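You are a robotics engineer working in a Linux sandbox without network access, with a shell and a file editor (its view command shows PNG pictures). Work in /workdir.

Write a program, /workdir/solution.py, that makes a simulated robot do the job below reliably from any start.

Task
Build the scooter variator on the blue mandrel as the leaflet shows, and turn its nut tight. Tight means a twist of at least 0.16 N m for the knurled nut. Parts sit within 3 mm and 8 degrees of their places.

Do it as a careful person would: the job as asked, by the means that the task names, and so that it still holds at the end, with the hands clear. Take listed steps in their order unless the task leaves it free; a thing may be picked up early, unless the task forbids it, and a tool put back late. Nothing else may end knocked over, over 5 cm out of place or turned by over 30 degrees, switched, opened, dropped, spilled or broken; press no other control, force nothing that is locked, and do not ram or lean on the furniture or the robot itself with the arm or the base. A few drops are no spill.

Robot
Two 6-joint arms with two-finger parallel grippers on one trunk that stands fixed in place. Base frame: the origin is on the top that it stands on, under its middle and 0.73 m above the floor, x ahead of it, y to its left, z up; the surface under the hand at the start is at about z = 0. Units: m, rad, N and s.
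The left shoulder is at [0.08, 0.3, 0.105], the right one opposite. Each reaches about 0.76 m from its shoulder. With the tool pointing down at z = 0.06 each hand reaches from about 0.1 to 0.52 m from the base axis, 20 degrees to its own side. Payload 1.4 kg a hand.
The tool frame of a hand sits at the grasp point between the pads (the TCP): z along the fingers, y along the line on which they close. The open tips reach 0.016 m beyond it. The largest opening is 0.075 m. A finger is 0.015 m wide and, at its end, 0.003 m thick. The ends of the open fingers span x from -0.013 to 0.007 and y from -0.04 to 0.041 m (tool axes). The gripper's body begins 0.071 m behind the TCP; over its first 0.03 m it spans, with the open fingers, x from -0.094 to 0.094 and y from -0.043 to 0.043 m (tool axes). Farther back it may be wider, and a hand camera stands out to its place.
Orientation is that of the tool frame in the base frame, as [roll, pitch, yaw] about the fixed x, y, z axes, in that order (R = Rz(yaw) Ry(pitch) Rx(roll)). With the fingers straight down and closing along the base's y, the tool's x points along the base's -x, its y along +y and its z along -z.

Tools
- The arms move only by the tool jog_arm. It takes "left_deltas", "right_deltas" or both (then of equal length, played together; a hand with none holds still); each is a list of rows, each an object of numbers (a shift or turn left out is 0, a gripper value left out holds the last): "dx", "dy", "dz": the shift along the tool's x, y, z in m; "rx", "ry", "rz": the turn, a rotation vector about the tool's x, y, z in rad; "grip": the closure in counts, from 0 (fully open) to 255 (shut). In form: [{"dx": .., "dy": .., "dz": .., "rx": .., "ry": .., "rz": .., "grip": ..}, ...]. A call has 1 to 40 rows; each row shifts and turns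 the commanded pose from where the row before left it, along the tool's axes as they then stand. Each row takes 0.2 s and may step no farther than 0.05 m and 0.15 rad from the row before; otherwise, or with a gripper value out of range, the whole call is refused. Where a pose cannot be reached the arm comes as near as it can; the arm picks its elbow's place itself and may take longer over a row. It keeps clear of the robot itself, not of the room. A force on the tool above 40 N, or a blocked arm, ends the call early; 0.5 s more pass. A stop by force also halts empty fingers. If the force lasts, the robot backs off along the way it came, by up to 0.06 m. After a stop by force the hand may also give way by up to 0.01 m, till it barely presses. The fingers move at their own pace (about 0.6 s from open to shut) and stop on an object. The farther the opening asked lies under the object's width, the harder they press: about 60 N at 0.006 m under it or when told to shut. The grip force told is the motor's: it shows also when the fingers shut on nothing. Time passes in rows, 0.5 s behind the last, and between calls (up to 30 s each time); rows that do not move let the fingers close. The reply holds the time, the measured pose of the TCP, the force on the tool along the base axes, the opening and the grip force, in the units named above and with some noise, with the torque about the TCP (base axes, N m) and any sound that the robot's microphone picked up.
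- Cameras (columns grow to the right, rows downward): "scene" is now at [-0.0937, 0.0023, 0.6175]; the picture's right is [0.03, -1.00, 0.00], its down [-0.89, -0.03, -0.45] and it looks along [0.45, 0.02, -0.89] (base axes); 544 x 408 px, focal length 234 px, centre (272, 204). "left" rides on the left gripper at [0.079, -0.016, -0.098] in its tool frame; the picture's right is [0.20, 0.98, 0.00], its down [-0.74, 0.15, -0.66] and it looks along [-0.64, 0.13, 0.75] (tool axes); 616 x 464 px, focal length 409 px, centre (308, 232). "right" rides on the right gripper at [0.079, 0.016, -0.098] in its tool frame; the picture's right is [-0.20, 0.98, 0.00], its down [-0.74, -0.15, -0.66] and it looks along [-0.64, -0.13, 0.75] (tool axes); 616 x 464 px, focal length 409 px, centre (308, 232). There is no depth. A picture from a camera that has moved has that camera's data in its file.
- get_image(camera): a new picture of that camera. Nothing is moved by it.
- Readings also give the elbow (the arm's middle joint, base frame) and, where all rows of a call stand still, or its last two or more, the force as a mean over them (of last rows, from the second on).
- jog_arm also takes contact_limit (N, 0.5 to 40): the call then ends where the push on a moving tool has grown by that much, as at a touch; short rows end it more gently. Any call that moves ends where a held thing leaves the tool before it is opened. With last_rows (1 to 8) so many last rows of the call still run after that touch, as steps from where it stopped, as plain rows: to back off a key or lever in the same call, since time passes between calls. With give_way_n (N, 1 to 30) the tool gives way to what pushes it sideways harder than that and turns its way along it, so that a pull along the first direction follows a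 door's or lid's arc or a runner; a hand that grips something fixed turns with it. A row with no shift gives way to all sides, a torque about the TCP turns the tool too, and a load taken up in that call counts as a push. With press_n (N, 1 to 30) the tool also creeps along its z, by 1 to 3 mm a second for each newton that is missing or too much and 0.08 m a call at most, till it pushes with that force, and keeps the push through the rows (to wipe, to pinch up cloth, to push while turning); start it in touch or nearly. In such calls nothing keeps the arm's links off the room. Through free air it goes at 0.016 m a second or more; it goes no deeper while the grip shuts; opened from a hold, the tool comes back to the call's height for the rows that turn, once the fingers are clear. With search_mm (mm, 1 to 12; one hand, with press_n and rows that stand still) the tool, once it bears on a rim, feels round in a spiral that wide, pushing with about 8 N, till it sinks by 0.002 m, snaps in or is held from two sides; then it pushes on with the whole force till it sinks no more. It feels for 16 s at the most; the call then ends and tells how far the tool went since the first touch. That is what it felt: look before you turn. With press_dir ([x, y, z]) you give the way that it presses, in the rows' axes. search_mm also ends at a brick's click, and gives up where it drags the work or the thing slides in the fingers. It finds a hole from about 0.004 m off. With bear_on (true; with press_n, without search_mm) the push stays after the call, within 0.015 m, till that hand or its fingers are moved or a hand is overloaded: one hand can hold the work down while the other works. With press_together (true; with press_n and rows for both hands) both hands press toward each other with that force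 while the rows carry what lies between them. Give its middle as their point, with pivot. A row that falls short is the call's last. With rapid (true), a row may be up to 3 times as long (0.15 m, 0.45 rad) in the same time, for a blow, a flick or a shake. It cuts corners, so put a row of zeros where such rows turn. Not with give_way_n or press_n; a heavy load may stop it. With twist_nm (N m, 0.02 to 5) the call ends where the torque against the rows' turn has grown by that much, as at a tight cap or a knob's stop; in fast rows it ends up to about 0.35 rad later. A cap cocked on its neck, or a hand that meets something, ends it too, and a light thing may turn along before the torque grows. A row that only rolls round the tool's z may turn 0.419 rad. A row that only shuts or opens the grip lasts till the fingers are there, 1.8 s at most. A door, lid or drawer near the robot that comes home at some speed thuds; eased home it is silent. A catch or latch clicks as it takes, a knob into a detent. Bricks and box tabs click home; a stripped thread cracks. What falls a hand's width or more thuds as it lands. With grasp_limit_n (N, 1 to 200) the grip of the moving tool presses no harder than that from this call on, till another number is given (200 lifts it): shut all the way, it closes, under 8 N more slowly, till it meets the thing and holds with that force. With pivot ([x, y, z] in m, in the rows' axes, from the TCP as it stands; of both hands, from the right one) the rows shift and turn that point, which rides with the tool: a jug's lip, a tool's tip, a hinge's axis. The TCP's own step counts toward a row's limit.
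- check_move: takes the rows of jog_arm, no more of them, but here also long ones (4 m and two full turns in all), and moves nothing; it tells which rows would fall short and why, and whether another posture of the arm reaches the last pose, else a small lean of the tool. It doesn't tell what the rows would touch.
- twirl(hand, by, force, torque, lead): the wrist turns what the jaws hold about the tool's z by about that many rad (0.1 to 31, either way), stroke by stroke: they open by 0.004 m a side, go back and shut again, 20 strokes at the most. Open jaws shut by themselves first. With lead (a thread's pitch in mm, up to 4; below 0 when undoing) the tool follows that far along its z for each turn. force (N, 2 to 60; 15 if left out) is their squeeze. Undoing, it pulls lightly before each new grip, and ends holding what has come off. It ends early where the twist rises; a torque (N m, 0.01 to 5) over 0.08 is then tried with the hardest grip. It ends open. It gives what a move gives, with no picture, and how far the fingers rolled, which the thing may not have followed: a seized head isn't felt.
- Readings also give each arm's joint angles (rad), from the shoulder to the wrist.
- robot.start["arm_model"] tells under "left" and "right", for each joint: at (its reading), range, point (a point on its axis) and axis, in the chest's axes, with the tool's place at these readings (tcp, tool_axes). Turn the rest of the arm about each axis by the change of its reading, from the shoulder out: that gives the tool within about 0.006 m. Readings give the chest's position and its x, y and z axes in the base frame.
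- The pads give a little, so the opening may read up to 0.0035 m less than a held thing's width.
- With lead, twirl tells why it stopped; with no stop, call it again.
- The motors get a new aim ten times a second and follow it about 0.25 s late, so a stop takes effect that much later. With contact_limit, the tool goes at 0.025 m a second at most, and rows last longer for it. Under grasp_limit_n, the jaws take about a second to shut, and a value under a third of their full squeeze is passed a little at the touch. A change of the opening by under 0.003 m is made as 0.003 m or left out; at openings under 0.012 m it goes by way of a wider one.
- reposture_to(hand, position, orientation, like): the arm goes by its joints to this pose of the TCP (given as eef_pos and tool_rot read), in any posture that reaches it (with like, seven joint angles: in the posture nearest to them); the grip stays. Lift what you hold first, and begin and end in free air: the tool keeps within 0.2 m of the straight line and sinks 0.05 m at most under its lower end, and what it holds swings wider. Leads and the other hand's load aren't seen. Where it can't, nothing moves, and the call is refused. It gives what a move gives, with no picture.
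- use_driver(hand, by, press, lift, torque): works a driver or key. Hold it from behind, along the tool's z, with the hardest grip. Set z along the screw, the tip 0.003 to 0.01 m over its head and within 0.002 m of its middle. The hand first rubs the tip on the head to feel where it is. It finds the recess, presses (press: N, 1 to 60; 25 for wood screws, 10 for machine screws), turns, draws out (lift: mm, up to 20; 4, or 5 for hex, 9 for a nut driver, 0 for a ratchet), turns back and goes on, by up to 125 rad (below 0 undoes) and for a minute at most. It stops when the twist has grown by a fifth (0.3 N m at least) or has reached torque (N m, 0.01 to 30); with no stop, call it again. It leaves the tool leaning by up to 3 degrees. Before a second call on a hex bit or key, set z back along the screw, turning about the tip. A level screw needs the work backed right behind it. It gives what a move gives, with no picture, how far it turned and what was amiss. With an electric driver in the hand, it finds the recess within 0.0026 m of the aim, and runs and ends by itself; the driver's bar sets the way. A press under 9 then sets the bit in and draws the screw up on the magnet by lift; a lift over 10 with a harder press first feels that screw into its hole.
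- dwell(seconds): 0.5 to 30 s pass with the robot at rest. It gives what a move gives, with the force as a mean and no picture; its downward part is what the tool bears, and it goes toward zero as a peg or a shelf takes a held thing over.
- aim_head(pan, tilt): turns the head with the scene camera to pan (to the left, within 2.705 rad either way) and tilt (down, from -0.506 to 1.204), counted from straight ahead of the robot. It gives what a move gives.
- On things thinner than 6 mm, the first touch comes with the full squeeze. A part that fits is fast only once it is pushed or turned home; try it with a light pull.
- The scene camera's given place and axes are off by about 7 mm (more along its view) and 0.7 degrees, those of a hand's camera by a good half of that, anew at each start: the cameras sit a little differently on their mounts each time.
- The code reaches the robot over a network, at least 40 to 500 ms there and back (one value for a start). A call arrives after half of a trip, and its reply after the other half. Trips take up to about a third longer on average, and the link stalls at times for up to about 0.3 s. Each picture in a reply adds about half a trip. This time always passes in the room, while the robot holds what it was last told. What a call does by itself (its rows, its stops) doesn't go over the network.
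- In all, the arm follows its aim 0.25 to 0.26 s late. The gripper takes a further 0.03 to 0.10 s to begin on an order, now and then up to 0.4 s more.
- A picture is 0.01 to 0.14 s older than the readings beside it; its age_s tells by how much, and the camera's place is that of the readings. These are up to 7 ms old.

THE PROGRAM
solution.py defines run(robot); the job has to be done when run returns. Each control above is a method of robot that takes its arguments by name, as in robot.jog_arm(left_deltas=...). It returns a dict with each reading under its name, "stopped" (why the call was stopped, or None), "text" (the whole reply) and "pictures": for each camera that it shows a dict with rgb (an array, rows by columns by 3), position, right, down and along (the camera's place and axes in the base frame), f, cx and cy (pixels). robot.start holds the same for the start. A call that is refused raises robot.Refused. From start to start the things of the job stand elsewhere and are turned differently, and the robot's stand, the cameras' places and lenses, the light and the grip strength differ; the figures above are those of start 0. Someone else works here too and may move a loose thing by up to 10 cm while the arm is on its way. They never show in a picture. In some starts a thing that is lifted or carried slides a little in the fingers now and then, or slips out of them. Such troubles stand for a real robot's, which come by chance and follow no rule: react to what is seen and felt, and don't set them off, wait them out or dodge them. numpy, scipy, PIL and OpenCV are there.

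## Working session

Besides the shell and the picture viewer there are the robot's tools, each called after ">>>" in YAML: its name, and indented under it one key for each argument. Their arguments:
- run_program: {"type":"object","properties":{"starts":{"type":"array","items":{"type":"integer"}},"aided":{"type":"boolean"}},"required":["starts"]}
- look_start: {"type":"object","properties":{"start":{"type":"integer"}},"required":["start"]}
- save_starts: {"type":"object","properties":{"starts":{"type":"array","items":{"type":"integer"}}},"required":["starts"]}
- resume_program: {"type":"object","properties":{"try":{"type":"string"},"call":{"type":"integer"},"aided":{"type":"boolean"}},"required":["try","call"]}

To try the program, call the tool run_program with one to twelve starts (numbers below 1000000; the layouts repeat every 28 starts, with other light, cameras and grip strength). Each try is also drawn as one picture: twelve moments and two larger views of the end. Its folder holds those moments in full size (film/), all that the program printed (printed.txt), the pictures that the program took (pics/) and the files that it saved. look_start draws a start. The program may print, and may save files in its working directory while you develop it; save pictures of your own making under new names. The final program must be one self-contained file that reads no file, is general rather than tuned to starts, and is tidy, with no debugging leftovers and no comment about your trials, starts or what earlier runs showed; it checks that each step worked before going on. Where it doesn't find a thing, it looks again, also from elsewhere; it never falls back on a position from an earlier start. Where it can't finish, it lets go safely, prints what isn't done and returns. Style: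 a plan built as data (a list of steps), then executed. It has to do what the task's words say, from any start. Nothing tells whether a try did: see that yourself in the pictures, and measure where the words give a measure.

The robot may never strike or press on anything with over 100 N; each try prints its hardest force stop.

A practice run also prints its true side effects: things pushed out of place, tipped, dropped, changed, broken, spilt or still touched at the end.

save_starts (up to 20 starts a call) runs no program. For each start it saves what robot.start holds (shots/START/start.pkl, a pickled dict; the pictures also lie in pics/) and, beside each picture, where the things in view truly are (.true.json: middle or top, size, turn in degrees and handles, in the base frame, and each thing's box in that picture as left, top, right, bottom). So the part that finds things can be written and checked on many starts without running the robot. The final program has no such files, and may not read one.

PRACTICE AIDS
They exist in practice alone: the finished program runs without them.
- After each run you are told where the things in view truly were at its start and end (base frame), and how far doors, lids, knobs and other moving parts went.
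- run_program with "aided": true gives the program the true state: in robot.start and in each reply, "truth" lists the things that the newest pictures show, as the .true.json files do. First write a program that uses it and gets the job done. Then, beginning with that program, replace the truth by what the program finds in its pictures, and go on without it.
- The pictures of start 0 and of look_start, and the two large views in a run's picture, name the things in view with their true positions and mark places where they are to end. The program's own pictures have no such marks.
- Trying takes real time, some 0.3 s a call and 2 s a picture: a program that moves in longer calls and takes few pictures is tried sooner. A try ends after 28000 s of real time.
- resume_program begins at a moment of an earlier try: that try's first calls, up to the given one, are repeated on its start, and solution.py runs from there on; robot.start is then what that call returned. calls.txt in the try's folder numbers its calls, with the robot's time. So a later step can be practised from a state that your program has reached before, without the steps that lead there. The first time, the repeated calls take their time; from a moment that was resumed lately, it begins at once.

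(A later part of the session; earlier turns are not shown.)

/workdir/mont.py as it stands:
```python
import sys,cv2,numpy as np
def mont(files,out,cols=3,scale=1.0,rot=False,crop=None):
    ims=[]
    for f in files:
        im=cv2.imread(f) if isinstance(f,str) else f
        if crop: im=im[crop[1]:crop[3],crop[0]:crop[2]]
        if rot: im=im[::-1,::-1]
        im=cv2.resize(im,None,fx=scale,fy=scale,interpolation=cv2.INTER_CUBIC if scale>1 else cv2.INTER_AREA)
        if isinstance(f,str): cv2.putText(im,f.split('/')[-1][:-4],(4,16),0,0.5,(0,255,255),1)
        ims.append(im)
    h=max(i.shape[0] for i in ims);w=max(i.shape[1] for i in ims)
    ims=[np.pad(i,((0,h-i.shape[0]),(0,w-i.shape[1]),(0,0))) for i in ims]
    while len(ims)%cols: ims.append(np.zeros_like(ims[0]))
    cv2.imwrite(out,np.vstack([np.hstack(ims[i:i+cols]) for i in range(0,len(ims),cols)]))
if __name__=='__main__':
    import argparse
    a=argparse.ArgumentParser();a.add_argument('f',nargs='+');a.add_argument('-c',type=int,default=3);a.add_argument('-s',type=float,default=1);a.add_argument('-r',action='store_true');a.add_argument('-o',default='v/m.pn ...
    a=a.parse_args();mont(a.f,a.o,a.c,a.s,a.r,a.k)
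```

>>> run_program:
  starts: [127,130,119,112,125,134]
  aided: false

```text
start 127: the program ran to its end; ended at 1756 s after 1057 calls; force stops 0; side effects: none; picture: runs/026_start127/film.png
truly, at the start (base frame, m): blue mandrel middle [0.373, 0.138, 0.065], turned -106.0 degrees; finned fixed pulley middle [0.417, 0.289, 0.036], turned -92.0 degrees; brass shim middle [0.229, 0.246, 0.017], turned -62.0 degrees; steel boss middle [0.257, 0.126, 0.017], turned 53.0 degrees; sliding pulley middle [0.37, 0.424, 0.024], turned -180.0 degrees; orange roller middle [0.259, 0.192, 0.01], turned -166.0 degrees; orange roller middle [0.202, 0.191, 0.01], turned -91.0 degrees; orange roller middle [0.104, 0.166, 0.01], turned -15.0 degrees; orange roller middle [0.341, -0.148, 0.01], turned 41.0 degrees; orange roller middle [0.264, 0.085, 0.01], turned -10.0 degrees; gold ramp plate middle [0.405, -0.02, 0.009], turned -88.0 degrees; white slide middle [0.415, -0.122, 0.009], turned -176.0 degrees; white slide middle [0.489, -0.208, 0.009], turned -34.0 degrees; white slide middle [0.596, -0.117, 0.009], turned -15.0 degrees; dark spacer middle [0.495, 0.026, 0.005], turned 136.0 degrees; knurled nut middle [0.487, 0.096, 0.007], turned 90.0 degrees
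truly, at the end (base frame, m): blue mandrel middle [0.373, 0.138, 0.065], turned -106.0 degrees; finned fixed pulley middle [0.373, 0.137, 0.044], turned -96.0 degrees; sliding pulley middle [0.373, 0.138, 0.078], turned 122.0 degrees; orange roller middle [0.347, 0.137, 0.077], turned 180.0 degrees; orange roller middle [0.361, 0.114, 0.077], turned 63.0 degrees; orange roller middle [0.359, 0.161, 0.077], turned -58.0 degrees; gold ramp plate middle [0.374, 0.138, 0.096], turned -119.0 degrees; white slide middle [0.341, 0.155, 0.095], turned 151.0 degrees; white slide middle [0.374, 0.101, 0.095], turned -89.0 degrees; dark spacer middle [0.374, 0.138, 0.11], turned -114.0 degrees; knurled nut middle [0.373, 0.138, 0.123], turned 150.0 degrees; dome nut middle [0.225, -0.462, 0.013], turned -90.0 degrees; dome nut middle [0.225, -0.415, 0.013], turned -90.0 degrees; copper head gasket middle [0.23, -0.327, 0.018], turned -90.0 degrees; gasket rest middle [0.23, -0.275, 0.009], turned -90.0 degrees; silver cylinder head middle [0.425, -0.665, 0.017], turned -90.0 degrees
The variator is built and its nut is tight.

start 130: the program ran to its end; ended at 1743 s after 1088 calls; force stops 0; side effects: none; picture: runs/026_start130/film.png
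truly, at the start (base frame, m): blue mandrel middle [0.334, 0.124, 0.065], turned -89.0 degrees; finned fixed pulley middle [0.394, 0.282, 0.036], turned -100.0 degrees; brass shim middle [0.234, 0.217, 0.017], turned -66.0 degrees; steel boss middle [0.203, 0.103, 0.017], turned 151.0 degrees; sliding pulley middle [0.219, 0.396, 0.024], turned 22.0 degrees; orange roller middle [0.141, 0.125, 0.01], turned -132.0 degrees; orange roller middle [0.489, -0.057, 0.01], turned 121.0 degrees; orange roller middle [0.333, 0.039, 0.01], turned 2.0 degrees; orange roller middle [0.173, -0.001, 0.01], turned -70.0 degrees; orange roller middle [0.311, -0.019, 0.01], turned 84.0 degrees; orange roller middle [0.417, -0.08, 0.01], turned 19.0 degrees; gold ramp plate middle [0.405, 0.003, 0.009], turned -84.0 degrees; white slide middle [0.128, 0.051, 0.009], turned 29.0 degrees; white slide middle [0.059, -0.074, 0.009], turned -156.0 degrees; white slide middle [0.502, 0.202, 0.009], turned 7.0 degrees; dark spacer middle [0.424, 0.088, 0.005], turned -137.0 degrees
truly, at the end (base frame, m): blue mandrel middle [0.359, 0.167, 0.065], turned -89.0 degrees; finned fixed pulley middle [0.359, 0.167, 0.044], turned 13.0 degrees; sliding pulley middle [0.36, 0.167, 0.078], turned 5.0 degrees; orange roller middle [0.332, 0.165, 0.077], turned 5.0 degrees; orange roller middle [0.349, 0.142, 0.077], turned -115.0 degrees; gold ramp plate middle [0.359, 0.167, 0.096], turned -115.0 degrees; white slide middle [0.327, 0.182, 0.095], turned 156.0 degrees; white slide middle [0.363, 0.131, 0.095], turned -85.0 degrees; white slide middle [0.389, 0.188, 0.095], turned 36.0 degrees; dark spacer middle [0.36, 0.167, 0.11], turned 175.0 degrees; knurled nut middle [0.359, 0.167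, 0.123], turned -37.0 degrees; dome nut middle [0.225, -0.462, 0.013], turned -90.0 degrees; dome nut middle [0.225, -0.415, 0.013], turned -90.0 degrees; copper head gasket middle [0.23, -0.327, 0.018], turned -90.0 degrees; gasket rest middle [0.23, -0.275, 0.009], turned -90.0 degrees; silver cylinder head middle [0.425, -0.665, 0.017], turned -90.0 degrees
The variator is built and its nut is tight.

start 119: the program ran to its end; ended at 2171 s after 1300 calls; force stops 0; side effects: none; picture: runs/026_start119/film.png
truly, at the start (base frame, m): blue mandrel middle [0.342, 0.046, 0.065], turned 168.0 degrees; finned fixed pulley middle [0.441, 0.222, 0.036], turned -99.0 degrees; brass shim middle [0.259, 0.155, 0.017], turned -101.0 degrees; steel boss middle [0.451, -0.116, 0.017], turned -113.0 degrees; sliding pulley middle [0.282, 0.308, 0.024], turned -14.0 degrees; orange roller middle [0.435, 0.099, 0.01], turned 10.0 degrees; orange roller middle [0.059, -0.057, 0.01], turned -66.0 degrees; orange roller middle [0.131, 0.025, 0.01], turned 143.0 degrees; orange roller middle [0.485, -0.263, 0.01], turned -95.0 degrees; orange roller middle [0.13, -0.148, 0.01], turned -161.0 degrees; orange roller middle [0.412, -0.218, 0.01], turned 157.0 degrees; gold ramp plate middle [0.364, -0.094, 0.009], turned 149.0 degrees; white slide middle [0.181, 0.003, 0.009], turned 63.0 degrees; white slide middle [0.195, -0.237, 0.009], turned -117.0 degrees; white slide middle [0.45, -0.164, 0.009], turned 161.0 degrees; dark spacer middle [0.115, 0.176, 0.005], turned 108.0 degrees
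truly, at the end (base frame, m): blue mandrel middle [0.342, 0.046, 0.065], turned 168.0 degrees; finned fixed pulley middle [0.342, 0.045, 0.044], turned -13.0 degrees; sliding pulley middle [0.342, 0.046, 0.078], turned -74.0 degrees; orange roller middle [0.35, 0.02, 0.077], turned -74.0 degrees; orange roller middle [0.315, 0.052, 0.077], turned 166.0 degrees; gold ramp plate middle [0.342, 0.045, 0.096], turned 166.0 degrees; white slide middle [0.307, 0.035, 0.095], turned -164.0 degrees; white slide middle [0.368, 0.021, 0.095], turned -44.0 degrees; white slide middle [0.35, 0.082, 0.095], turned 76.0 degrees; dark spacer middle [0.342, 0.046, 0.11], turned 89.0 degrees; knurled nut middle [0.342, 0.046, 0.123], turned -127.0 degrees; copper head gasket middle [0.23, -0.427, 0.018], turned -90.0 degrees; gasket rest middle [0.23, -0.375, 0.009], turned -90.0 degrees; green base gasket middle [0.23, -0.323, 0.018], turned -90.0 degrees; black finned cylinder middle [0.4, -0.351, 0.034], turned -90.0 degrees; spark plug rest middle [0.225, -0.74, 0.008], turned -90.0 degrees
put on the spacer: the spacer is held askew.
The variator is built and its nut is tight.

start 112: the program ran to its end; ended at 1763 s after 1281 calls; force stops 0; side effects: none; picture: runs/026_start112/film.png
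truly, at the start (base frame, m): blue mandrel middle [0.275, 0.045, 0.065], turned -90.0 degrees; finned fixed pulley middle [0.402, 0.12, 0.036], turned -93.0 degrees; brass shim middle [0.25, 0.141, 0.017], turned -88.0 degrees; steel boss middle [0.347, 0.294, 0.017], turned -45.0 degrees; sliding pulley middle [0.237, 0.26, 0.024], turned -3.0 degrees; orange roller middle [0.42, -0.02, 0.01], turned 79.0 degrees; orange roller middle [0.016, -0.137, 0.01], turned 27.0 degrees; orange roller middle [0.27, -0.094, 0.01], turned 146.0 degrees; orange roller middle [0.076, -0.026, 0.01], turned 45.0 degrees; orange roller middle [0.117, -0.163, 0.01], turned 153.0 degrees; orange roller middle [0.281, -0.038, 0.01], turned 26.0 degrees; gold ramp plate middle [0.359, -0.176, 0.009], turned 114.0 degrees; white slide middle [0.361, 0.0, 0.009], turned 108.0 degrees; white slide middle [0.116, -0.116, 0.009], turned -112.0 degrees; white slide middle [0.448, 0.03, 0.009], turned -6.0 degrees; dark spacer middle [0.153, -0.017, 0.005], turned 89.0 degrees
truly, at the end (base frame, m): blue mandrel middle [0.275, 0.045, 0.065], turned -90.0 degrees; finned fixed pulley middle [0.275, 0.045, 0.044], turned -107.0 degrees; sliding pulley middle [0.275, 0.045, 0.078], turned -77.0 degrees; orange roller middle [0.249, 0.053, 0.077], turned 162.0 degrees; orange roller middle [0.255, 0.026, 0.077], turned 43.0 degrees; gold ramp plate middle [0.274, 0.045, 0.096], turned 162.0 degrees; white slide middle [0.285, 0.08, 0.095], turned 72.0 degrees; white slide middle [0.3, 0.018, 0.095], turned -47.0 degrees; white slide middle [0.24, 0.037, 0.095], turned -168.0 degrees; dark spacer middle [0.275, 0.045, 0.11], turned 121.0 degrees; knurled nut middle [0.275, 0.045, 0.123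], turned 176.0 degrees; copper head gasket middle [0.18, -0.427, 0.018], turned -90.0 degrees; black finned cylinder middle [0.35, -0.351, 0.034], turned -90.0 degrees; gasket rest middle [0.18, -0.375, 0.009], turned -90.0 degrees; green base gasket middle [0.18, -0.323, 0.018], turned -90.0 degrees; door lever middle [0.615, 0.561, 0.291], turned to -0.0 degrees (shut 0.0, open 40.0)
truly, parts that move: door lever turns from 0 (shut) to 40 (open) degrees: -0 at the start, -0 to -0 on the way, -0 at the end
The variator is built and its nut is tight.

start 125: the program ran to its end; ended at 1654 s after 1031 calls; force stops 0; side effects: none; picture: runs/026_start125/film.png
truly, at the start (base frame, m): blue mandrel middle [0.339, 0.133, 0.065], turned -86.0 degrees; finned fixed pulley middle [0.364, 0.316, 0.036], turned -81.0 degrees; steel boss middle [0.102, 0.129, 0.017], turned 68.0 degrees; sliding pulley middle [0.198, 0.375, 0.024], turned -35.0 degrees; orange roller middle [0.371, -0.009, 0.01], turned 70.0 degrees; orange roller middle [0.316, -0.098, 0.01], turned -140.0 degrees; orange roller middle [0.155, 0.012, 0.01], turned -145.0 degrees; orange roller middle [0.497, -0.102, 0.01], turned 25.0 degrees; orange roller middle [0.19, 0.127, 0.01], turned -104.0 degrees; orange roller middle [0.21, 0.079, 0.01], turned -51.0 degrees; gold ramp plate middle [0.463, 0.113, 0.009], turned 176.0 degrees; white slide middle [0.127, -0.092, 0.009], turned -1.0 degrees; white slide middle [0.362, -0.058, 0.009], turned 180.0 degrees; white slide middle [0.405, -0.084, 0.009], turned -56.0 degrees; dark spacer middle [0.416, -0.039, 0.005], turned -54.0 degrees; knurled nut middle [0.153, 0.07, 0.007], turned 47.0 degrees
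truly, at the end (base frame, m): blue mandrel middle [0.339, 0.132, 0.065], turned -87.0 degrees; finned fixed pulley middle [0.339, 0.133, 0.044], turned 22.0 degrees; sliding pulley middle [0.338, 0.132, 0.078], turned 177.0 degrees; orange roller middle [0.311, 0.134, 0.077], turned 177.0 degrees; orange roller middle [0.323, 0.109, 0.077], turned -123.0 degrees; orange roller middle [0.351, 0.108, 0.077], turned -62.0 degrees; gold ramp plate middle [0.339, 0.132, 0.096], turned 178.0 degrees; white slide middle [0.369, 0.113, 0.095], turned -34.0 degrees; white slide middle [0.306, 0.116, 0.095], turned -153.0 degrees; white slide middle [0.34, 0.169, 0.095], turned 87.0 degrees; dark spacer middle [0.339, 0.132, 0.11], turned -14.0 degrees; knurled nut middle [0.339, 0.132, 0.123], turned 115.0 degrees; dome nut middle [0.225, -0.462, 0.013], turned -90.0 degrees; dome nut middle [0.225, -0.415, 0.013], turned -90.0 degrees; copper head gasket middle [0.23, -0.327, 0.018], turned -90.0 degrees; pulley rest middle [0.364, 0.316, 0.022], turned -81.0 degrees
put in roller 6 of 6: the roller is not in its place.
put on the spacer: the left arm stopped: stopped in row 8 (left hand): the held thing left the tool; the commanded pose is now the measured one.
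The variator is built and its nut is tight.

start 134: the program ran to its end; ended at 1837 s after 1167 calls; force stops 0; side effects: none; picture: runs/026_start134/film.png
truly, at the start (base frame, m): blue mandrel middle [0.348, 0.022, 0.065], turned -91.0 degrees; finned fixed pulley middle [0.442, 0.202, 0.036], turned -87.0 degrees; brass shim middle [0.191, 0.105, 0.017], turned -97.0 degrees; steel boss middle [0.391, 0.316, 0.017], turned 109.0 degrees; sliding pulley middle [0.191, 0.243, 0.024], turned -156.0 degrees; orange roller middle [0.134, 0.016, 0.01], turned 24.0 degrees; orange roller middle [0.245, 0.0, 0.01], turned 70.0 degrees; orange roller middle [0.114, -0.163, 0.01], turned 66.0 degrees; orange roller middle [0.182, -0.214, 0.01], turned -111.0 degrees; orange roller middle [0.555, -0.287, 0.01], turned 120.0 degrees; orange roller middle [0.283, 0.142, 0.01], turned 84.0 degrees; gold ramp plate middle [0.42, -0.104, 0.009], turned -110.0 degrees; white slide middle [0.398, -0.186, 0.009], turned 130.0 degrees; white slide middle [0.459, -0.198, 0.009], turned -124.0 degrees; white slide middle [0.167, -0.165, 0.009], turned 152.0 degrees; dark spacer middle [0.513, -0.17, 0.005], turned 162.0 degrees
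truly, at the end (base frame, m): blue mandrel middle [0.348, 0.022, 0.065], turned -91.0 degrees; finned fixed pulley middle [0.348, 0.022, 0.044], turned 12.0 degrees; sliding pulley middle [0.349, 0.022, 0.078], turned -138.0 degrees; orange roller middle [0.375, 0.014, 0.077], turned 162.0 degrees; orange roller middle [0.369, 0.04, 0.077], turned 43.0 degrees; gold ramp plate middle [0.349, 0.022, 0.096], turned -138.0 degrees; white slide middle [0.459, -0.198, 0.009], turned -124.0 degrees; white slide middle [0.324, 0.049, 0.095], turned 132.0 degrees; dark spacer middle [0.513, -0.17, 0.005], turned 162.0 degrees; knurled nut middle [0.329, 0.177, 0.007], turned -137.0 degrees; dome nut middle [0.225, -0.515, 0.013], turned -90.0 degrees; copper head gasket middle [0.23, -0.427, 0.018], turned -90.0 degrees; dome nut middle [0.225, -0.562, 0.013], turned -90.0 degrees; gasket rest middle [0.23, -0.375, 0.009], turned -90.0 degrees; green base gasket middle [0.23, -0.323, 0.018], turned -90.0 degrees; black finned cylinder middle [0.4, -0.351, 0.034], turned -90.0 degrees
truly, parts that move: door lever turns from 0 (shut) to 40 (open) degrees: -0 at the start, -0 to -0 on the way, -0 at the end
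put on slide 2 of 3: the slide does not go onto its post.
put on slide 2 of 3: the slide does not go onto its post.
put on slide 2 of 3: the left arm finds no free way.
put on slide 2 of 3: the left arm finds no free way.
put on slide 2 of 3: the left arm finds no free way.
put on slide 2 of 3: the left arm finds no free way.
Not done: put on slide 2 of 3; put on slide 3 of 3; put on the spacer; start the nut; turn the nut tight.
```

```bash
cd /workdir; sed -n '/===== 17/,$p' runs/026_start134/notes.txt | cut -c1-150 | grep -v "  yaw" | head -150; cat > kt.py <<'E'
E
```

```text
[746 1068] ===== 17 put on slide 2 of 3
[746 1068] stage slide right 92 0.09 0.0 [ 398.1 -185.     0.5] [150.3  -6.1  24.7]
[760 1091] part slide 0.66 230 [-0.5 -0.3 -1.4 -0.4 -0.2  1.2]
[761 1093] at grip [-0.8  0.4  1.9 -1.5 -2.4 -0.6]
[763 1097] at grip [ 0.   1.  -0.9 -0.9  3.1  3.9]
[764 1098] gap 17.6 19.0
[766 1100] hold slide 0.56 152 [-0.5 -0.2  0.7 -0.8  1.  -0.9]
[770 1107] hold slide 0.57 152 [-0.1 -0.   0.3 -0.  -0.3 -0.2]
[772 1111] put down [-0.4  0.2  1.1  5.4 -3.7  1.2]
[775 1114] part slide 0.71 230 [ 0.6 -1.   2.5  0.4 -0.2 -1.7]
[780 1121] plan slide 6 0.62 0.0015 [ 1.1  0.   2.2  0.6  1.2 -0.8] [0.8 0.4 1.4 1.1 2.  1. ]
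[787 1134] part slide 0.6 188 [-1.4 -4.4 -1.1 -0.8  0.3  0.8]
[790 1138] part slide 0.6 189 [ 0.7  0.7  0.5  0.1  0.3 -0.3]
[791 1140] at grip [-1.  -0.5 -0.3 -2.  -3.3 -4.1]
[791 1140] at grip [-1.  -0.5 -0.3 -2.  -3.3 -4.1]
[792 1141] gap 17.6 19.0
[794 1143] hold slide 0.59 107 [ 0.2  0.3 -0.1 -0.2 -0.6  0.5]
[798 1153] hold slide 0.61 107 [ 0.2  0.  -0.1 -0.3  1.  -0.2]
[798 1153] stack  0.54 372 [ 1.   3.  -0.3  0.2  0.5  1.2]
[798 1153] aim [ -2.8   0.7 -18. ] 1.6
[802 1160] hold slide 0.53 86 [-0.3  0.   0.4 -0.2 -0.7 -0.3]
[802 1160] stack  0.49 516 [-0.1  0.7  0.4 -0.1  0.2 -0.1]
[802 1160] aim [-0.  -2.3  1.5] 1.0
[808 1169] hold slide 0.54 85 [-0.1  0.   0.1 -0.1  0.7  0.1]
[808 1169] stack  0.53 522 [-0.3  0.4  0.5 -0.1  0.2  0. ]
[808 1169] aim [-0.4  0.1 -0.7] 1.0
[809 1172] sink 10 [ 0.3 -0.1  3.3 -3.8 -8.2 -1.4] [6.9, -5.6, 4.1]
[811 1174] hold slide 0.61 90 [-0.1  0.   0.1  0.1  0.   0.1]
[811 1174] stack  0.53 476 [ 0.1  0.9 -0.   0.1  0.6  0.1]
[811 1174] aim [-2.4 -1.6 -6.9] 1.5
[814 1178] hold slide 0.55 85 [-0.4  0.   0.5 -0.1 -0.4  0. ]
[814 1178] stack  0.51 534 [-0.1  0.1  0.4 -0.2  0.2 -0.2]
[814 1178] aim [-0.7 -1.1  0.7] 0.8
[820 1188] hold slide 0.55 86 [ 0.   0.  -0.   0.1  0.1  0.1]
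[820 1188] stack  0.51 538 [ 0.   0.1  0.2 -0.   0.2 -0. ]
[820 1188] aim [-1.1  0.6  0.4] 1.2
[826 1197] hold slide 0.51 86 [ 0.1 -0.  -0.2 -0.1  0.2 -0.1]
[826 1197] stack  0.5 525 [-0.5 -0.1  0.4 -0.1  0.3  0.1]
[826 1197] aim [-1.6  0.3 -0.7] 1.4
[828 1200] hold slide 0.42 84 [ 0.2  0.1 -0.2 -0.2  0.2  0. ]
[828 1200] stack  0.5 535 [ 0.5  0.5  0.7 -0.1  0.3  0.2]
[828 1200] aim [ 0.4  1.  -0. ] 0.6
[830 1204] hold slide 0.49 85 [-0.1 -0.1  0.2  0.5 -0.2  0.3]
[830 1204] stack  0.51 512 [-0.1 -0.1  0.4 -0.   0.3 -0.3]
[830 1204] aim [-0.5 -1.1 -0.6] 1.0
[836 1213] hold slide 0.5 86 [ 0.1  0.1 -0.   0.4 -0.2  0.2]
[836 1213] stack  0.52 524 [-0.3  0.   0.3 -0.   0.2 -0. ]
[836 1213] aim [-0.9  0.6  0. ] 1.6
[839 1219] sink 10 [ 0.3 -1.2  4.2 -0.6 -7.2 -3.8] [6.5, -7.8, 5.6]
[841 1221] hold slide 0.55 92 [ 0.3 -0.1 -0.4 -0.   0.3 -0.1]
[841 1221] stack  0.53 494 [ 0.3  0.1  0.1  0.1  0.3 -0. ]
[841 1221] aim [-3.5  2.1 -8. ] 2.0
[845 1227] hold slide 0.45 82 [ 0.1 -0.  -0.1 -0.3  0.6  0.2]
[845 1227] stack  0.51 502 [-0.2 -0.1  0.1 -0.1  0.3 -0.1]
[845 1227] aim [-0.  -0.7  1.2] 1.1
[848 1232] hold slide 0.5 82 [ 0.   0.  -0.1 -0.8  0.2 -0.3]
[848 1232] stack  0.52 507 [ 0.4  0.4  0.7 -0.2  0.4  0.3]
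[848 1232] aim [-0.7  0.5  0.3] 0.9
[849 1235] sink 10 [-0.1  0.5  0.  -0.8 -1.  -0.6] [6.7, -9.3, 2.9]
[851 1238] sink 3 [-1.4 -0.9  2.5 -0.8 -0.4 -4.6] [1.5, -2.0, 6.8]
[853 1242] sink 3 [-0.  -0.9  4.1 -7.6 -9.6 -1.6] [6.8, -7.9, 4.9]
[855 1245] sink 3 [-0.1  0.2  3.4 -2.3 -6.8 -1. ] [6.4, -5.9, 7.8]
[857 1248] sink 3 [ 1.2  0.2  2.7 -1.1 -3.7  2.5] [5.6, -7.5, 6.8]
[859 1250] hold slide 0.56 86 [ 0.   0.1  0.  -1.  -0.8 -0.7]
[859 1250] stack  0.49 487 [ 0.5  0.6 -0.5  0.1 -0.  -2.5]
[859 1250] aim [-0.5 -4.7 -2.1] 1.0
[862 1255] hold slide 0.5 85 [-0.1 -0.   0.1  0.6  0.2  0.2]
[862 1255] stack  0.48 495 [-0.3 -0.6  0.3 -0.1 -0.1 -0. ]
[862 1255] aim [ 0.5 -0.9  0.6] 0.7
[870 1267] hold slide 0.52 89 [ 0.2 -0.1 -0.2  0.2 -0.2 -0. ]
[870 1267] stack  0.48 499 [ 0.4  0.3 -0.  -0.  -0.1  0.1]
[870 1267] aim [-1.5  1.2 -1.4] 1.1
[878 1280] hold slide 0.48 86 [-0.3  0.   0.4  0.2 -0.   0.2]
[878 1280] stack  0.49 500 [ 0.5  0.3 -0.2 -0.  -0.1  0.1]
[878 1280] aim [ 0.3 -0.9  1.1] 0.4
[880 1284] hold slide 0.48 88 [-0.1  0.1  0.2 -0.2  0.2 -0. ]
[880 1284] stack  0.5 502 [-0.3 -0.5 -0.3  0.1 -0.2 -0.1]
[880 1284] aim [-0.5 -0.7  1.1] 0.6
[883 1288] hold slide 0.49 86 [ 0.1 -0.  -0.1 -0.  -0.2 -0.1]
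[883 1288] stack  0.49 515 [-0.1  0.4 -0.2 -0.  -0.   0.1]
[883 1288] aim [-1.3  0.7  0.8] 1.2
[889 1298] hold slide 0.5 87 [-0.2  0.   0.2 -0.2 -0.2 -0.2]
[889 1298] stack  0.5 511 [-0.7 -0.5 -0.2  0.1 -0.2 -0.1]
[889 1298] aim [-0.6 -0.9  1. ] 0.3
[895 1309] sink 10 [0.3 0.4 0.2 2.1 1.  1.9] [6.3, -7.3, 2.7]
[897 1312] sink 0 [ -0.1  -0.9   5.9  -9.1 -12.   -2.6] [5.1, -7.2, 5.6]
[899 1316] sink 0 [-1.   0.3  5.5 -2.3  0.1  0.3] [4.6, -7.0, 9.4]
[901 1320] sink 0 [-0.7  0.3  6.1 -6.4 -4.6 -1.2] [6.3, -8.6, 6.4]
[903 1323] sink 0 [ 0.5 -0.2  5.9  0.6 -8.3 -1.4] [4.6, -5.9, 8.1]
[905 1324] hold slide 0.55 91 [ 0.3  0.1 -0.3 -0.8  0.1 -0.2]
[905 1324] stack  0.51 497 [-0.2  0.2 -0.4  0.1  0.1 -1.3]
[905 1324] aim [-5.  -1.8 -1. ] 0.9
[913 1337] hold slide 0.47 82 [-0.2 -0.1  0.1  0.5  0.4  0.1]
[913 1337] stack  0.5 502 [-0.2 -0.5  0.1  0.  -0.2  0.1]
[913 1337] aim [ 0.2 -1.3  1.9] 1.1
[917 1344] hold slide 0.53 85 [-0.3  0.1  0.4  0.5 -1.1  0.1]
[917 1344] stack  0.51 503 [ 0.  -0.2 -0.2  0.  -0.1 -0. ]
[917 1344] aim [-0.3 -0.5  0.6] 1.2
[918 1347] sink 10 [ 0.3 -0.  -1.3 -6.3 -3.2  3.6] [0.1, -0.6, 3.1]
[920 1350] sink 0 [-1.2 -1.1  5.3  1.5 -3.5 -5.7] [2.0, -0.9, 6.3]
[922 1354] sink 0 [ -0.6  -1.3   5.8  -8.3 -11.   -4.7] [6.1, -7.4, 5.7]
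[924 1357] sink 0 [-0.9 -0.2  6.3 -0.3 -3.6 -5.7] [7.0, -6.8, 9.8]
[926 1361] sink 0 [ 0.7  1.4  5.5 -5.8 -6.9  0.7] [3.4, -5.1, 8.1]
[927 1362] TROUBLE the slide does not go onto its post
[934 1371] hold slide 0.62 107 [ 0.4 -0.1 -0.7  0.3  0.4 -0.1]
[937 1375] put down [-0.5  1.1 -0.8  3.9 -1.1  2.5]
[940 1378] part slide 0.7 189 [-0.4 -1.  -1.4  0.3 -0.5 -3.2]
[946 1386] search  0.58 1227 [-2.6 -1.4 -0.8 -0.5  0.1 -0.5]
[958 1410] stack  0.51 1041 [ 0.9 -0.3 -1.1 -0.6 -0.1 -0. ]
[958 1410] stack  0.48 1256 [ 2.4  1.3 -0.4 -0.6  0.4  0.9]
[958 1410] stack  0.47 1186 [ 0.5  0.5 -0.4 -0.1 -0.1 -0.7]
[962 1410] plan slide 0 0.51 0.0 [-0.1  0.   2.2  0.6  1.5 -0. ] [ 0.8  0.5  1.2  1.2  1.3 -0.7]
[969 1425] part slide 0.69 188 [-0.9 -0.3  0.2  0.2  0.   0.8]
[970 1427] at grip [ 0.8 -0.3 -0.5  2.5  2.1  0.2]
[970 1427] at grip [ 0.8 -0.3 -0.5  2.5  2.1  0.2]
[971 1428] gap 17.6 19.0
[973 1431] hold slide 0.62 104 [-0.1  0.1  0.7 -0.4  1.2 -0.1]
[978 1444] hold slide 0.64 105 [-0.3  0.2  0.6 -0.4 -0.  -0. ]
[978 1444] stack  0.47 365 [ 1.1 -0.7 -0.4 -0.5  1.1 -0.2]
[978 1444] aim [ -4.6   1.1 -18.5] 1.8
[981 1448] hold slide 0.56 86 [-0.2  0.   0.3 -0.1 -0.1 -0.2]
[981 1448] stack  0.46 457 [-0.5 -1.2 -0.1 -0.5  0.8 -0.3]
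[981 1448] aim [-0.  -1.4 -0.1] 0.8
[988 1459] hold slide 0.57 83 [-0.1  0.   0.1 -0.2  0.  -0.2]
[988 1459] stack  0.47 455 [-0.4 -1.   0.  -0.5  0.7  0. ]
[988 1459] aim [-0.4 -0.4  0.9] 0.2
[989 1462] sink 10 [ 0.  -0.5 -1.2 -1.7  1.  -5.4] [8.2, -6.4, 2.4]
[991 1466] sink 0 [ 0.1  0.5  6.5 -6.8 -4.5 -0.3] [8.5, -7.7, 4.9]
[993 1469] sink 0 [-1.   0.4  5.7 -0.   1.4 -0.4] [7.1, -5.6, 8.3]
[995 1473] sink 0 [ 0.4  0.1  6.  -6.9 -5.4  0.1] [7.9, -6.6, 6.6]
[997 1476] sink 0 [-1.5 -0.1  6.4 -4.8 -5.4 -0.9] [8.5, -5.9, 5.6]
[999 1478] hold slide 0.61 96 [ 0.1  0.1 -0.  -0.3  0.3 -0. ]
[999 1478] stack  0.45 432 [-0.1 -0.1 -0.3 -0.3  0.7  0.3]
[999 1478] aim [-2.6  4.2 -2.9] 1.4
[1004 1486] hold slide 0.57 82 [-0.1 -0.   0.2 -0.2 -0.3 -0.2]
[1004 1486] stack  0.44 476 [-0.1 -0.1  0.4 -0.1  0.5  0. ]
[1004 1486] aim [0.1 0.1 1.9] 0.6
[1005 1489] sink 10 [-0.5 -1.1  1.3 -0.9 -3.3 -2.5] [-0.1, 0.9, 3.1]
[1007 1492] sink 0 [ 0.7  1.1  5.1 -4.  -5.1  3.2] [7.0, -7.8, 8.7]
[1009 1496] sink 0 [ 0.1  0.7  5.5 -4.3 -0.4  3.4] [5.8, -6.1, 8.5]
[1011 1500] sink 0 [ 0.1  0.4  5.7 -7.3 -3.2  2.4] [8.7, -6.9, 5.9]
[1013 1503] sink 0 [-2.   0.2  5.9 -6.1 -3.4 -2.6] [8.4, -7.2, 6.2]
[1015 1505] hold slide 0.62 99 [ 0.2 -0.  -0.2 -0.2  0.3 -0. ]
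[1015 1505] stack  0.45 436 [0.5 0.6 0.  0.2 0.5 0.7]
[1015 1505] aim [-0.9  5.2 -3.7] 1.1
[1024 1518] hold slide 0.55 77 [-0.2  0.1  0.2 -0.8 -0.   0.2]
[1024 1518] stack  0.46 463 [-0.3 -0.1  0.  -0.   0.4  0. ]
[1024 1518] aim [-0.  -1.7 -0.1] 1.2
[1027 1524] hold slide 0.57 81 [-0.1 -0.1  0.1  0.3 -0.2 -0.3]
[1027 1524] stack  0.45 457 [-0.2 -0.   0.2  0.1  0.4  0. ]
```

View /workdir/runs/026_start134/film.png

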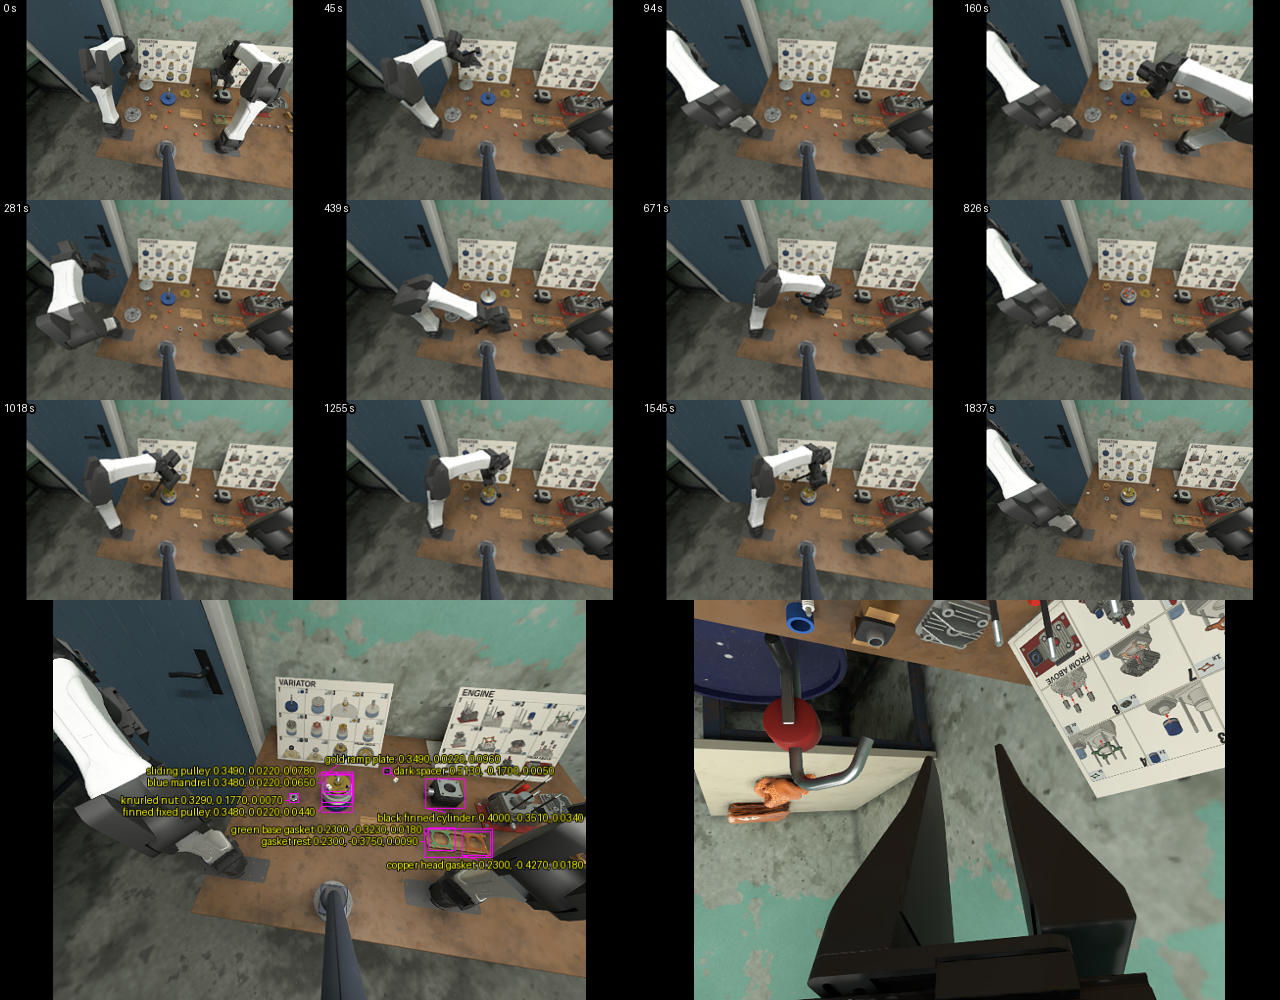

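```bash
cd /workdir && sed -n '/===== 14/,/===== 17/p' runs/026_start134/notes.txt | cut -c1-130 | grep -v "hold\|at grip\|part " | tail -42; sed -n '/^\[1027/,$p' runs/026_start134/notes.txt | cut -c1-130 | grep "TROUBLE\|sink\|plan\|stage\|put down\|turn" | tail -32; python mont.py runs/026_start134/ov/{0889_stack,0905_stack,0917_stack,0958_stack,0988_stack,0999_stack,1004_stack,0946_search}.jpg -c 4 -s 1
```

```text
[671 961] ===== 14 put on the ramp plate
[671 961] plan ramp plate 127 0.44 0.0 [0.9 0.8 1.  0.8 1.8 0.5] [ 0.7  0.2  1.7  0.8  1.5 -0. ]
[677 973] stack  0.48 1007 [ 0.2 -0.7  0.5 -0.6  0.3 -0.5]
[689 991] gap 25.1 26.000000000000004
[695 999] aim [ 4.5 -0.2 -4. ] 1.6
[700 1006] aim [ 0.8 -0.6  0.7] 0.2
[701 1008] sink 36 [-0.2  1.1 -1.8  6.7  3.   2.9] [3.3, -2.6, 1.9]
[702 1009] sink 26 [0.9 0.2 0.  0.2 2.4 1.4] [6.7, -6.3, 2.9]
[703 1011] sink 16 [-0.3 -0.5  1.1  0.8  1.8  0.9] [7.1, -5.8, 2.9]
[704 1013] sink 6 [ 0.2  0.1 -0.7 -0.6  0.4  1.9] [3.8, -4.2, 2.8]
[705 1014] sink 0 [ 0.4  0.3 -0.8 -1.9 -1.1  1.9] [-0.1, -0.8, 3.3]
[708 1018] stack  0.44 855 [ 0.3  0.3  0.3 -0.8  0.7 -0.3]
[708 1018]   yaw sliding pulley 0.24 [0.5]
[708 1018]   yaw ramp plate 0.63 [0.1]
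[708 1018] seated ramp plate 0.67 338 [ 0.3 -0.  -0.2  0.4 -0.3  0.2]
[709 1021] ===== 15 true up the ramp plate
[709 1021] ramp askew -0.35361949240486357
[709 1021] ===== 16 put on slide 1 of 3
[715 1021] plan slide 92 0.49 0.0015 [1.3 0.7 1.2 1.  1.8 0.9] [ 0.7  0.2  1.6  1.   1.5 -0. ]
[726 1037] gap 17.8 19.0
[732 1044] stack  0.51 1008 [ 0.9 -0.3 -0.5  0.2  0.8  0.1]
[732 1044]   yaw sliding pulley 0.64 [0.4]
[732 1044]   yaw ramp plate 0.62 [0.2]
[732 1044] aim [  3.5  -1.6 -20.3] 1.8
[736 1050] stack  0.5 1082 [-0.1 -1.2  0.1  0.3  0.6 -0.1]
[736 1050]   yaw sliding pulley 0.63 [-0.1]
[736 1050]   yaw ramp plate 0.58 [0.1]
[736 1050] aim [-0.2 -0.8  1.3] 0.3
[739 1055] stack  0.49 1078 [-0.1 -0.6 -0.3  0.3  0.7 -0.1]
[739 1055]   yaw sliding pulley 0.62 [0.]
[739 1055]   yaw ramp plate 0.57 [0.]
[739 1055] aim [-0.5 -0.3  1.2] 0.3
[740 1058] sink 10 [ 0.9 -0.5  0.8  1.  -7.2  0.2] [4.3, -1.1, 4.0]
[742 1062] sink 0 [ 1.3 -1.6  2.7 -3.1 -6.1 -0.2] [3.1, -1.4, 3.0]
[745 1065] stack  0.52 1065 [ 0.5  0.4 -0.4  0.1  0.6 -0.4]
[745 1065]   yaw sliding pulley 0.63 [-0.1]
[745 1065]   yaw ramp plate 0.56 [1.2]
[745 1065] seated slide 0.67 207 [-0.8  0.4 -0.1 -1.2 -1.9  1.2]
[746 1068] ===== 17 put on slide 2 of 3
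[1028 1527] sink 10 [-0.9 -0.2 -0.3 -1.7  1.6  0.6] [5.5, -3.1, 4.3]
[1030 1530] sink 0 [-0.3  0.4  6.1 -6.5 -3.2  1.3] [9.0, -6.7, 6.3]
[1032 1534] sink 0 [-0.6  0.1  5.8 -9.4 -5.2  1. ] [10.0, -6.7, 5.9]
[1034 1537] sink 0 [ -0.8   0.3   5.9 -10.4  -7.1  -0.3] [5.8, -4.4, 4.2]
[1036 1541] sink 0 [-0.3  0.1  6.1 -8.1 -8.   0.1] [8.5, -7.7, 6.3]
[1046 1557] sink 10 [-0.  -0.7 -0.9 -1.1  1.4  4. ] [9.6, -7.1, 4.1]
[1048 1560] sink 0 [ 0.5  0.8  5.6 -5.9 -1.7  4. ] [7.3, -7.6, 6.2]
[1050 1564] sink 0 [-0.1  1.1  5.  -3.3  1.5  8.9] [7.4, -6.3, 8.0]
[1052 1567] sink 0 [ 0.9  0.4  5.6 -9.6 -5.8  2.4] [7.6, -8.0, 6.1]
[1054 1571] sink 0 [-0.5 -0.3  5.2 -2.7 -3.3  0.8] [8.2, -5.1, 9.3]
[1063 1585] sink 10 [ 0.6 -0.7 -0.6 -2.9 -1.9  3.5] [10.6, -8.1, 4.5]
[1065 1588] sink 0 [ 0.7  1.4  4.5 -2.8 -2.8  0.9] [4.2, -2.6, 8.6]
[1067 1592] sink 0 [ 0.7  1.4  5.4 -4.6 -4.8  3.6] [9.0, -6.9, 5.8]
[1069 1596] sink 0 [ 0.9 -0.4  5.4 -9.5 -7.1  1.2] [8.9, -7.8, 6.1]
[1071 1599] sink 0 [-1.1 -0.2  5.7 -4.8 -3.1 -2.2] [9.8, -6.6, 5.3]
[1072 1601] TROUBLE the slide does not go onto its post
[1080 1614] put down [ 0.9  0.6  2.1  1.1 -3.1 -0.2]
[1101 1648] turn 60 1.1110882131377062 0.46909959006830615
[1102 1655] TROUBLE the left arm finds no free way
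[1121 1700] turn 60 1.104637455849888 0.45854612213817225
[1122 1707] TROUBLE the left arm finds no free way
[1141 1757] turn 60 1.112791450298557 0.47309764603660387
[1142 1763] TROUBLE the left arm finds no free way
[1161 1811] turn -60 1.0921097712926602 0.4674413382053001
[1162 1817] TROUBLE the left arm finds no free way
```

View /workdir/v/m.png

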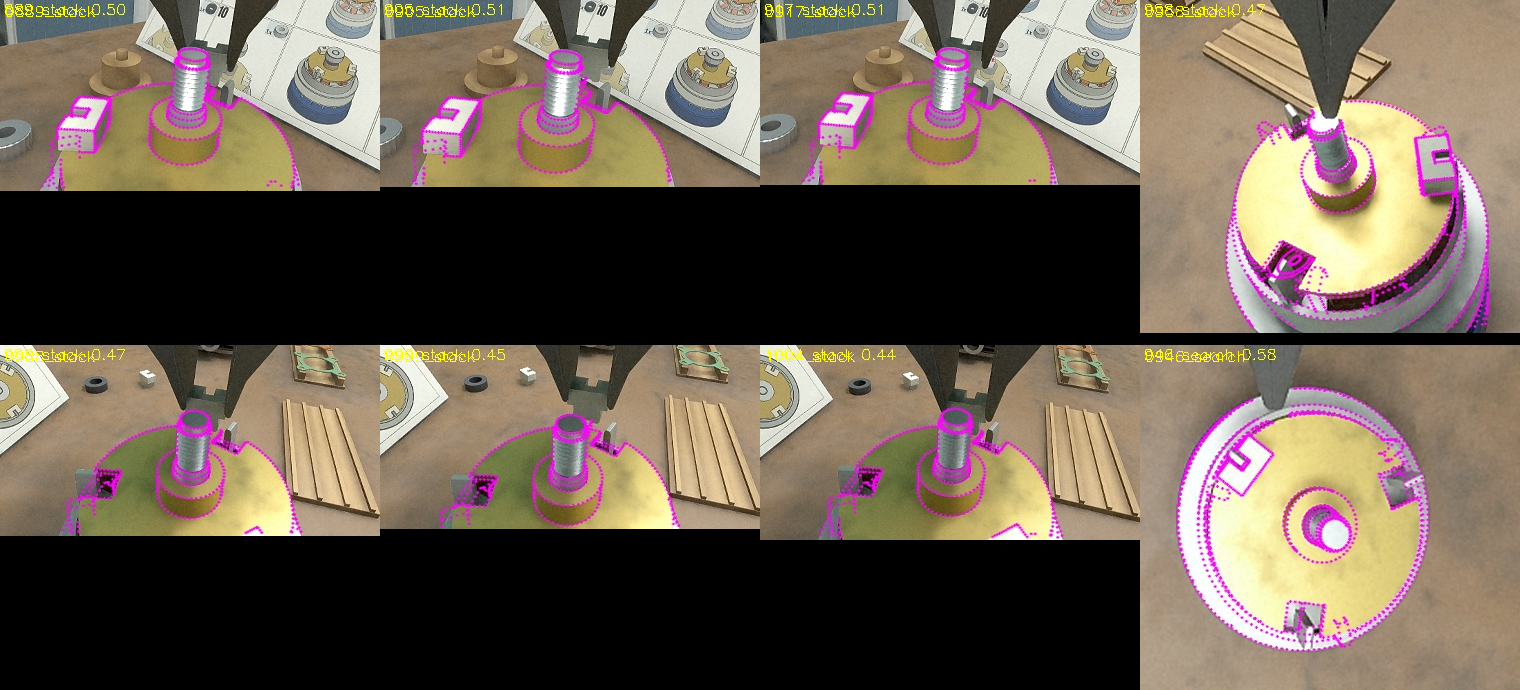

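```bash
cd /workdir && sed -n '/===== 17/,$p' runs/026_start134/notes.txt | grep "yaw" | awk '{printf "%s %s %s %s | ", $1, substr($4,1,2), $6, $7} NR%8==0{print ""}' | head -14; echo; python mont.py runs/026_start134/ov/{0745_stack,0798_stack,0802_stack,0808_stack}.jpg -c 4 -s 1; grep -h "yaw sliding" runs/02[126]_*/notes.txt | awk '{v=$7; gsub(/[\[\]]/,"",v); s=int($6*10); n[s]++; a[s]+=v*v; if(v*v>4)b[s]++} END{for(s in n)print s,n[s],sqrt(a[s]/n[s]),b[s]}' | sort -n
```

```text
[798 sl 0.23 [0.2] | [798 ra 0.65 [-1.8] | [802 sl 0.33 [-0.2] | [802 ra 0.63 [-0.1] | [808 sl 0.41 [0.6] | [808 ra 0.62 [-0.] | [811 sl 0.29 [0.9] | [811 ra 0.62 [-0.] | 
[814 sl 0.33 [0.7] | [814 ra 0.65 [0.] | [820 sl 0.38 [1.1] | [820 ra 0.66 [-0.] | [826 sl 0.32 [1.6] | [826 ra 0.63 [-0.] | [828 sl 0.31 [0.4] | [828 ra 0.63 [-0.] | 
[830 sl 0.35 [0.9] | [830 ra 0.64 [0.1] | [836 sl 0.24 [1.1] | [836 ra 0.65 [-0.] | [841 sl 0.24 [1.8] | [841 ra 0.67 [-0.] | [845 sl 0.22 [0.8] | [845 ra 0.62 [0.1] | 
[848 sl 0.22 [0.8] | [848 ra 0.61 [-0.1] | [859 sl 0.22 [2.8] | [859 ra 0.65 [0.9] | [862 sl 0.16 [0.2] | [862 ra 0.62 [-0.1] | [870 sl 0.18 [0.9] | [870 ra 0.62 [0.] | 
[878 sl 0.17 [0.2] | [878 ra 0.59 [0.] | [880 sl 0.18 [0.7] | [880 ra 0.62 [-0.1] | [883 sl 0.21 [1.3] | [883 ra 0.63 [-0.] | [889 sl 0.19 [0.8] | [889 ra 0.63 [-0.1] | 
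[905 sl 0.2 [2.4] | [905 ra 0.66 [-0.2] | [913 sl 0.18 [0.3] | [913 ra 0.61 [-0.1] | [917 sl 0.2 [0.1] | [917 ra 0.64 [-0.1] | [958 sl 0.45 [0.6] | [958 ra 0.64 [-0.3] | 
[958 sl 0.53 [-1.7] | [958 ra 0.62 [-0.6] | [958 sl 0.5 [-0.5] | [958 ra 0.63 [0.8] | [978 sl 0.12 [0.4] | [978 ra 0.61 [0.] | [981 sl 0.14 [0.1] | [981 ra 0.62 [0.] | 
[988 sl 0.15 [0.1] | [988 ra 0.64 [-0.] | [999 sl 0.15 [0.8] | [999 ra 0.65 [-0.] | [1004 sl 0.16 [0.2] | [1004 ra 0.59 [0.] | [1015 sl 0.13 [-0.1] | [1015 ra 0.61 [-0.] | 
[1024 sl 0.19 [1.] | [1024 ra 0.62 [-0.1] | [1027 sl 0.16 [-0.3] | [1027 ra 0.63 [-0.] | [1038 sl 0.18 [0.8] | [1038 ra 0.62 [-0.] | [1043 sl 0.2 [-0.1] | [1043 ra 0.6 [-0.1] | 
[1045 sl 0.2 [-0.] | [1045 ra 0.58 [-0.1] | [1056 sl 0.15 [0.5] | [1056 ra 0.59 [-0.1] | [1060 sl 0.16 [-0.4] | [1060 ra 0.58 [-0.] | [1062 sl 0.22 [-0.1] | [1062 ra 0.63 [-0.] | 
[1101 sl 0.47 [-0.6] | [1101 ra 0.68 [1.] | [1101 sl 0.54 [-0.4] | [1101 ra 0.6 [-0.4] | [1101 sl 0.48 [-1.5] | [1101 ra 0.64 [0.4] | [1121 sl 0.46 [0.4] | [1121 ra 0.69 [-0.2] | 
[1121 sl 0.51 [-0.] | [1121 ra 0.66 [-0.1] | [1121 sl 0.51 [0.] | [1121 ra 0.58 [0.3] | [1141 sl 0.53 [-1.6] | [1141 ra 0.61 [-0.7] | [1141 sl 0.56 [-0.1] | [1141 ra 0.66 [0.7] | 
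[1141 sl 0.48 [1.] | [1141 ra 0.65 [-0.1] | [1161 sl 0.46 [1.4] | [1161 ra 0.68 [-0.2] | [1161 sl 0.53 [-0.9] | [1161 ra 0.61 [-0.3] | [1161 sl 0.51 [-0.3] | [1161 ra 0.65 [0.4] | 

0 1 0 
1 20 0.519134 
2 57 0.759039 2
3 77 0.624396 1
4 156 0.449144 
5 287 0.422247 
6 70 0.369942 
```

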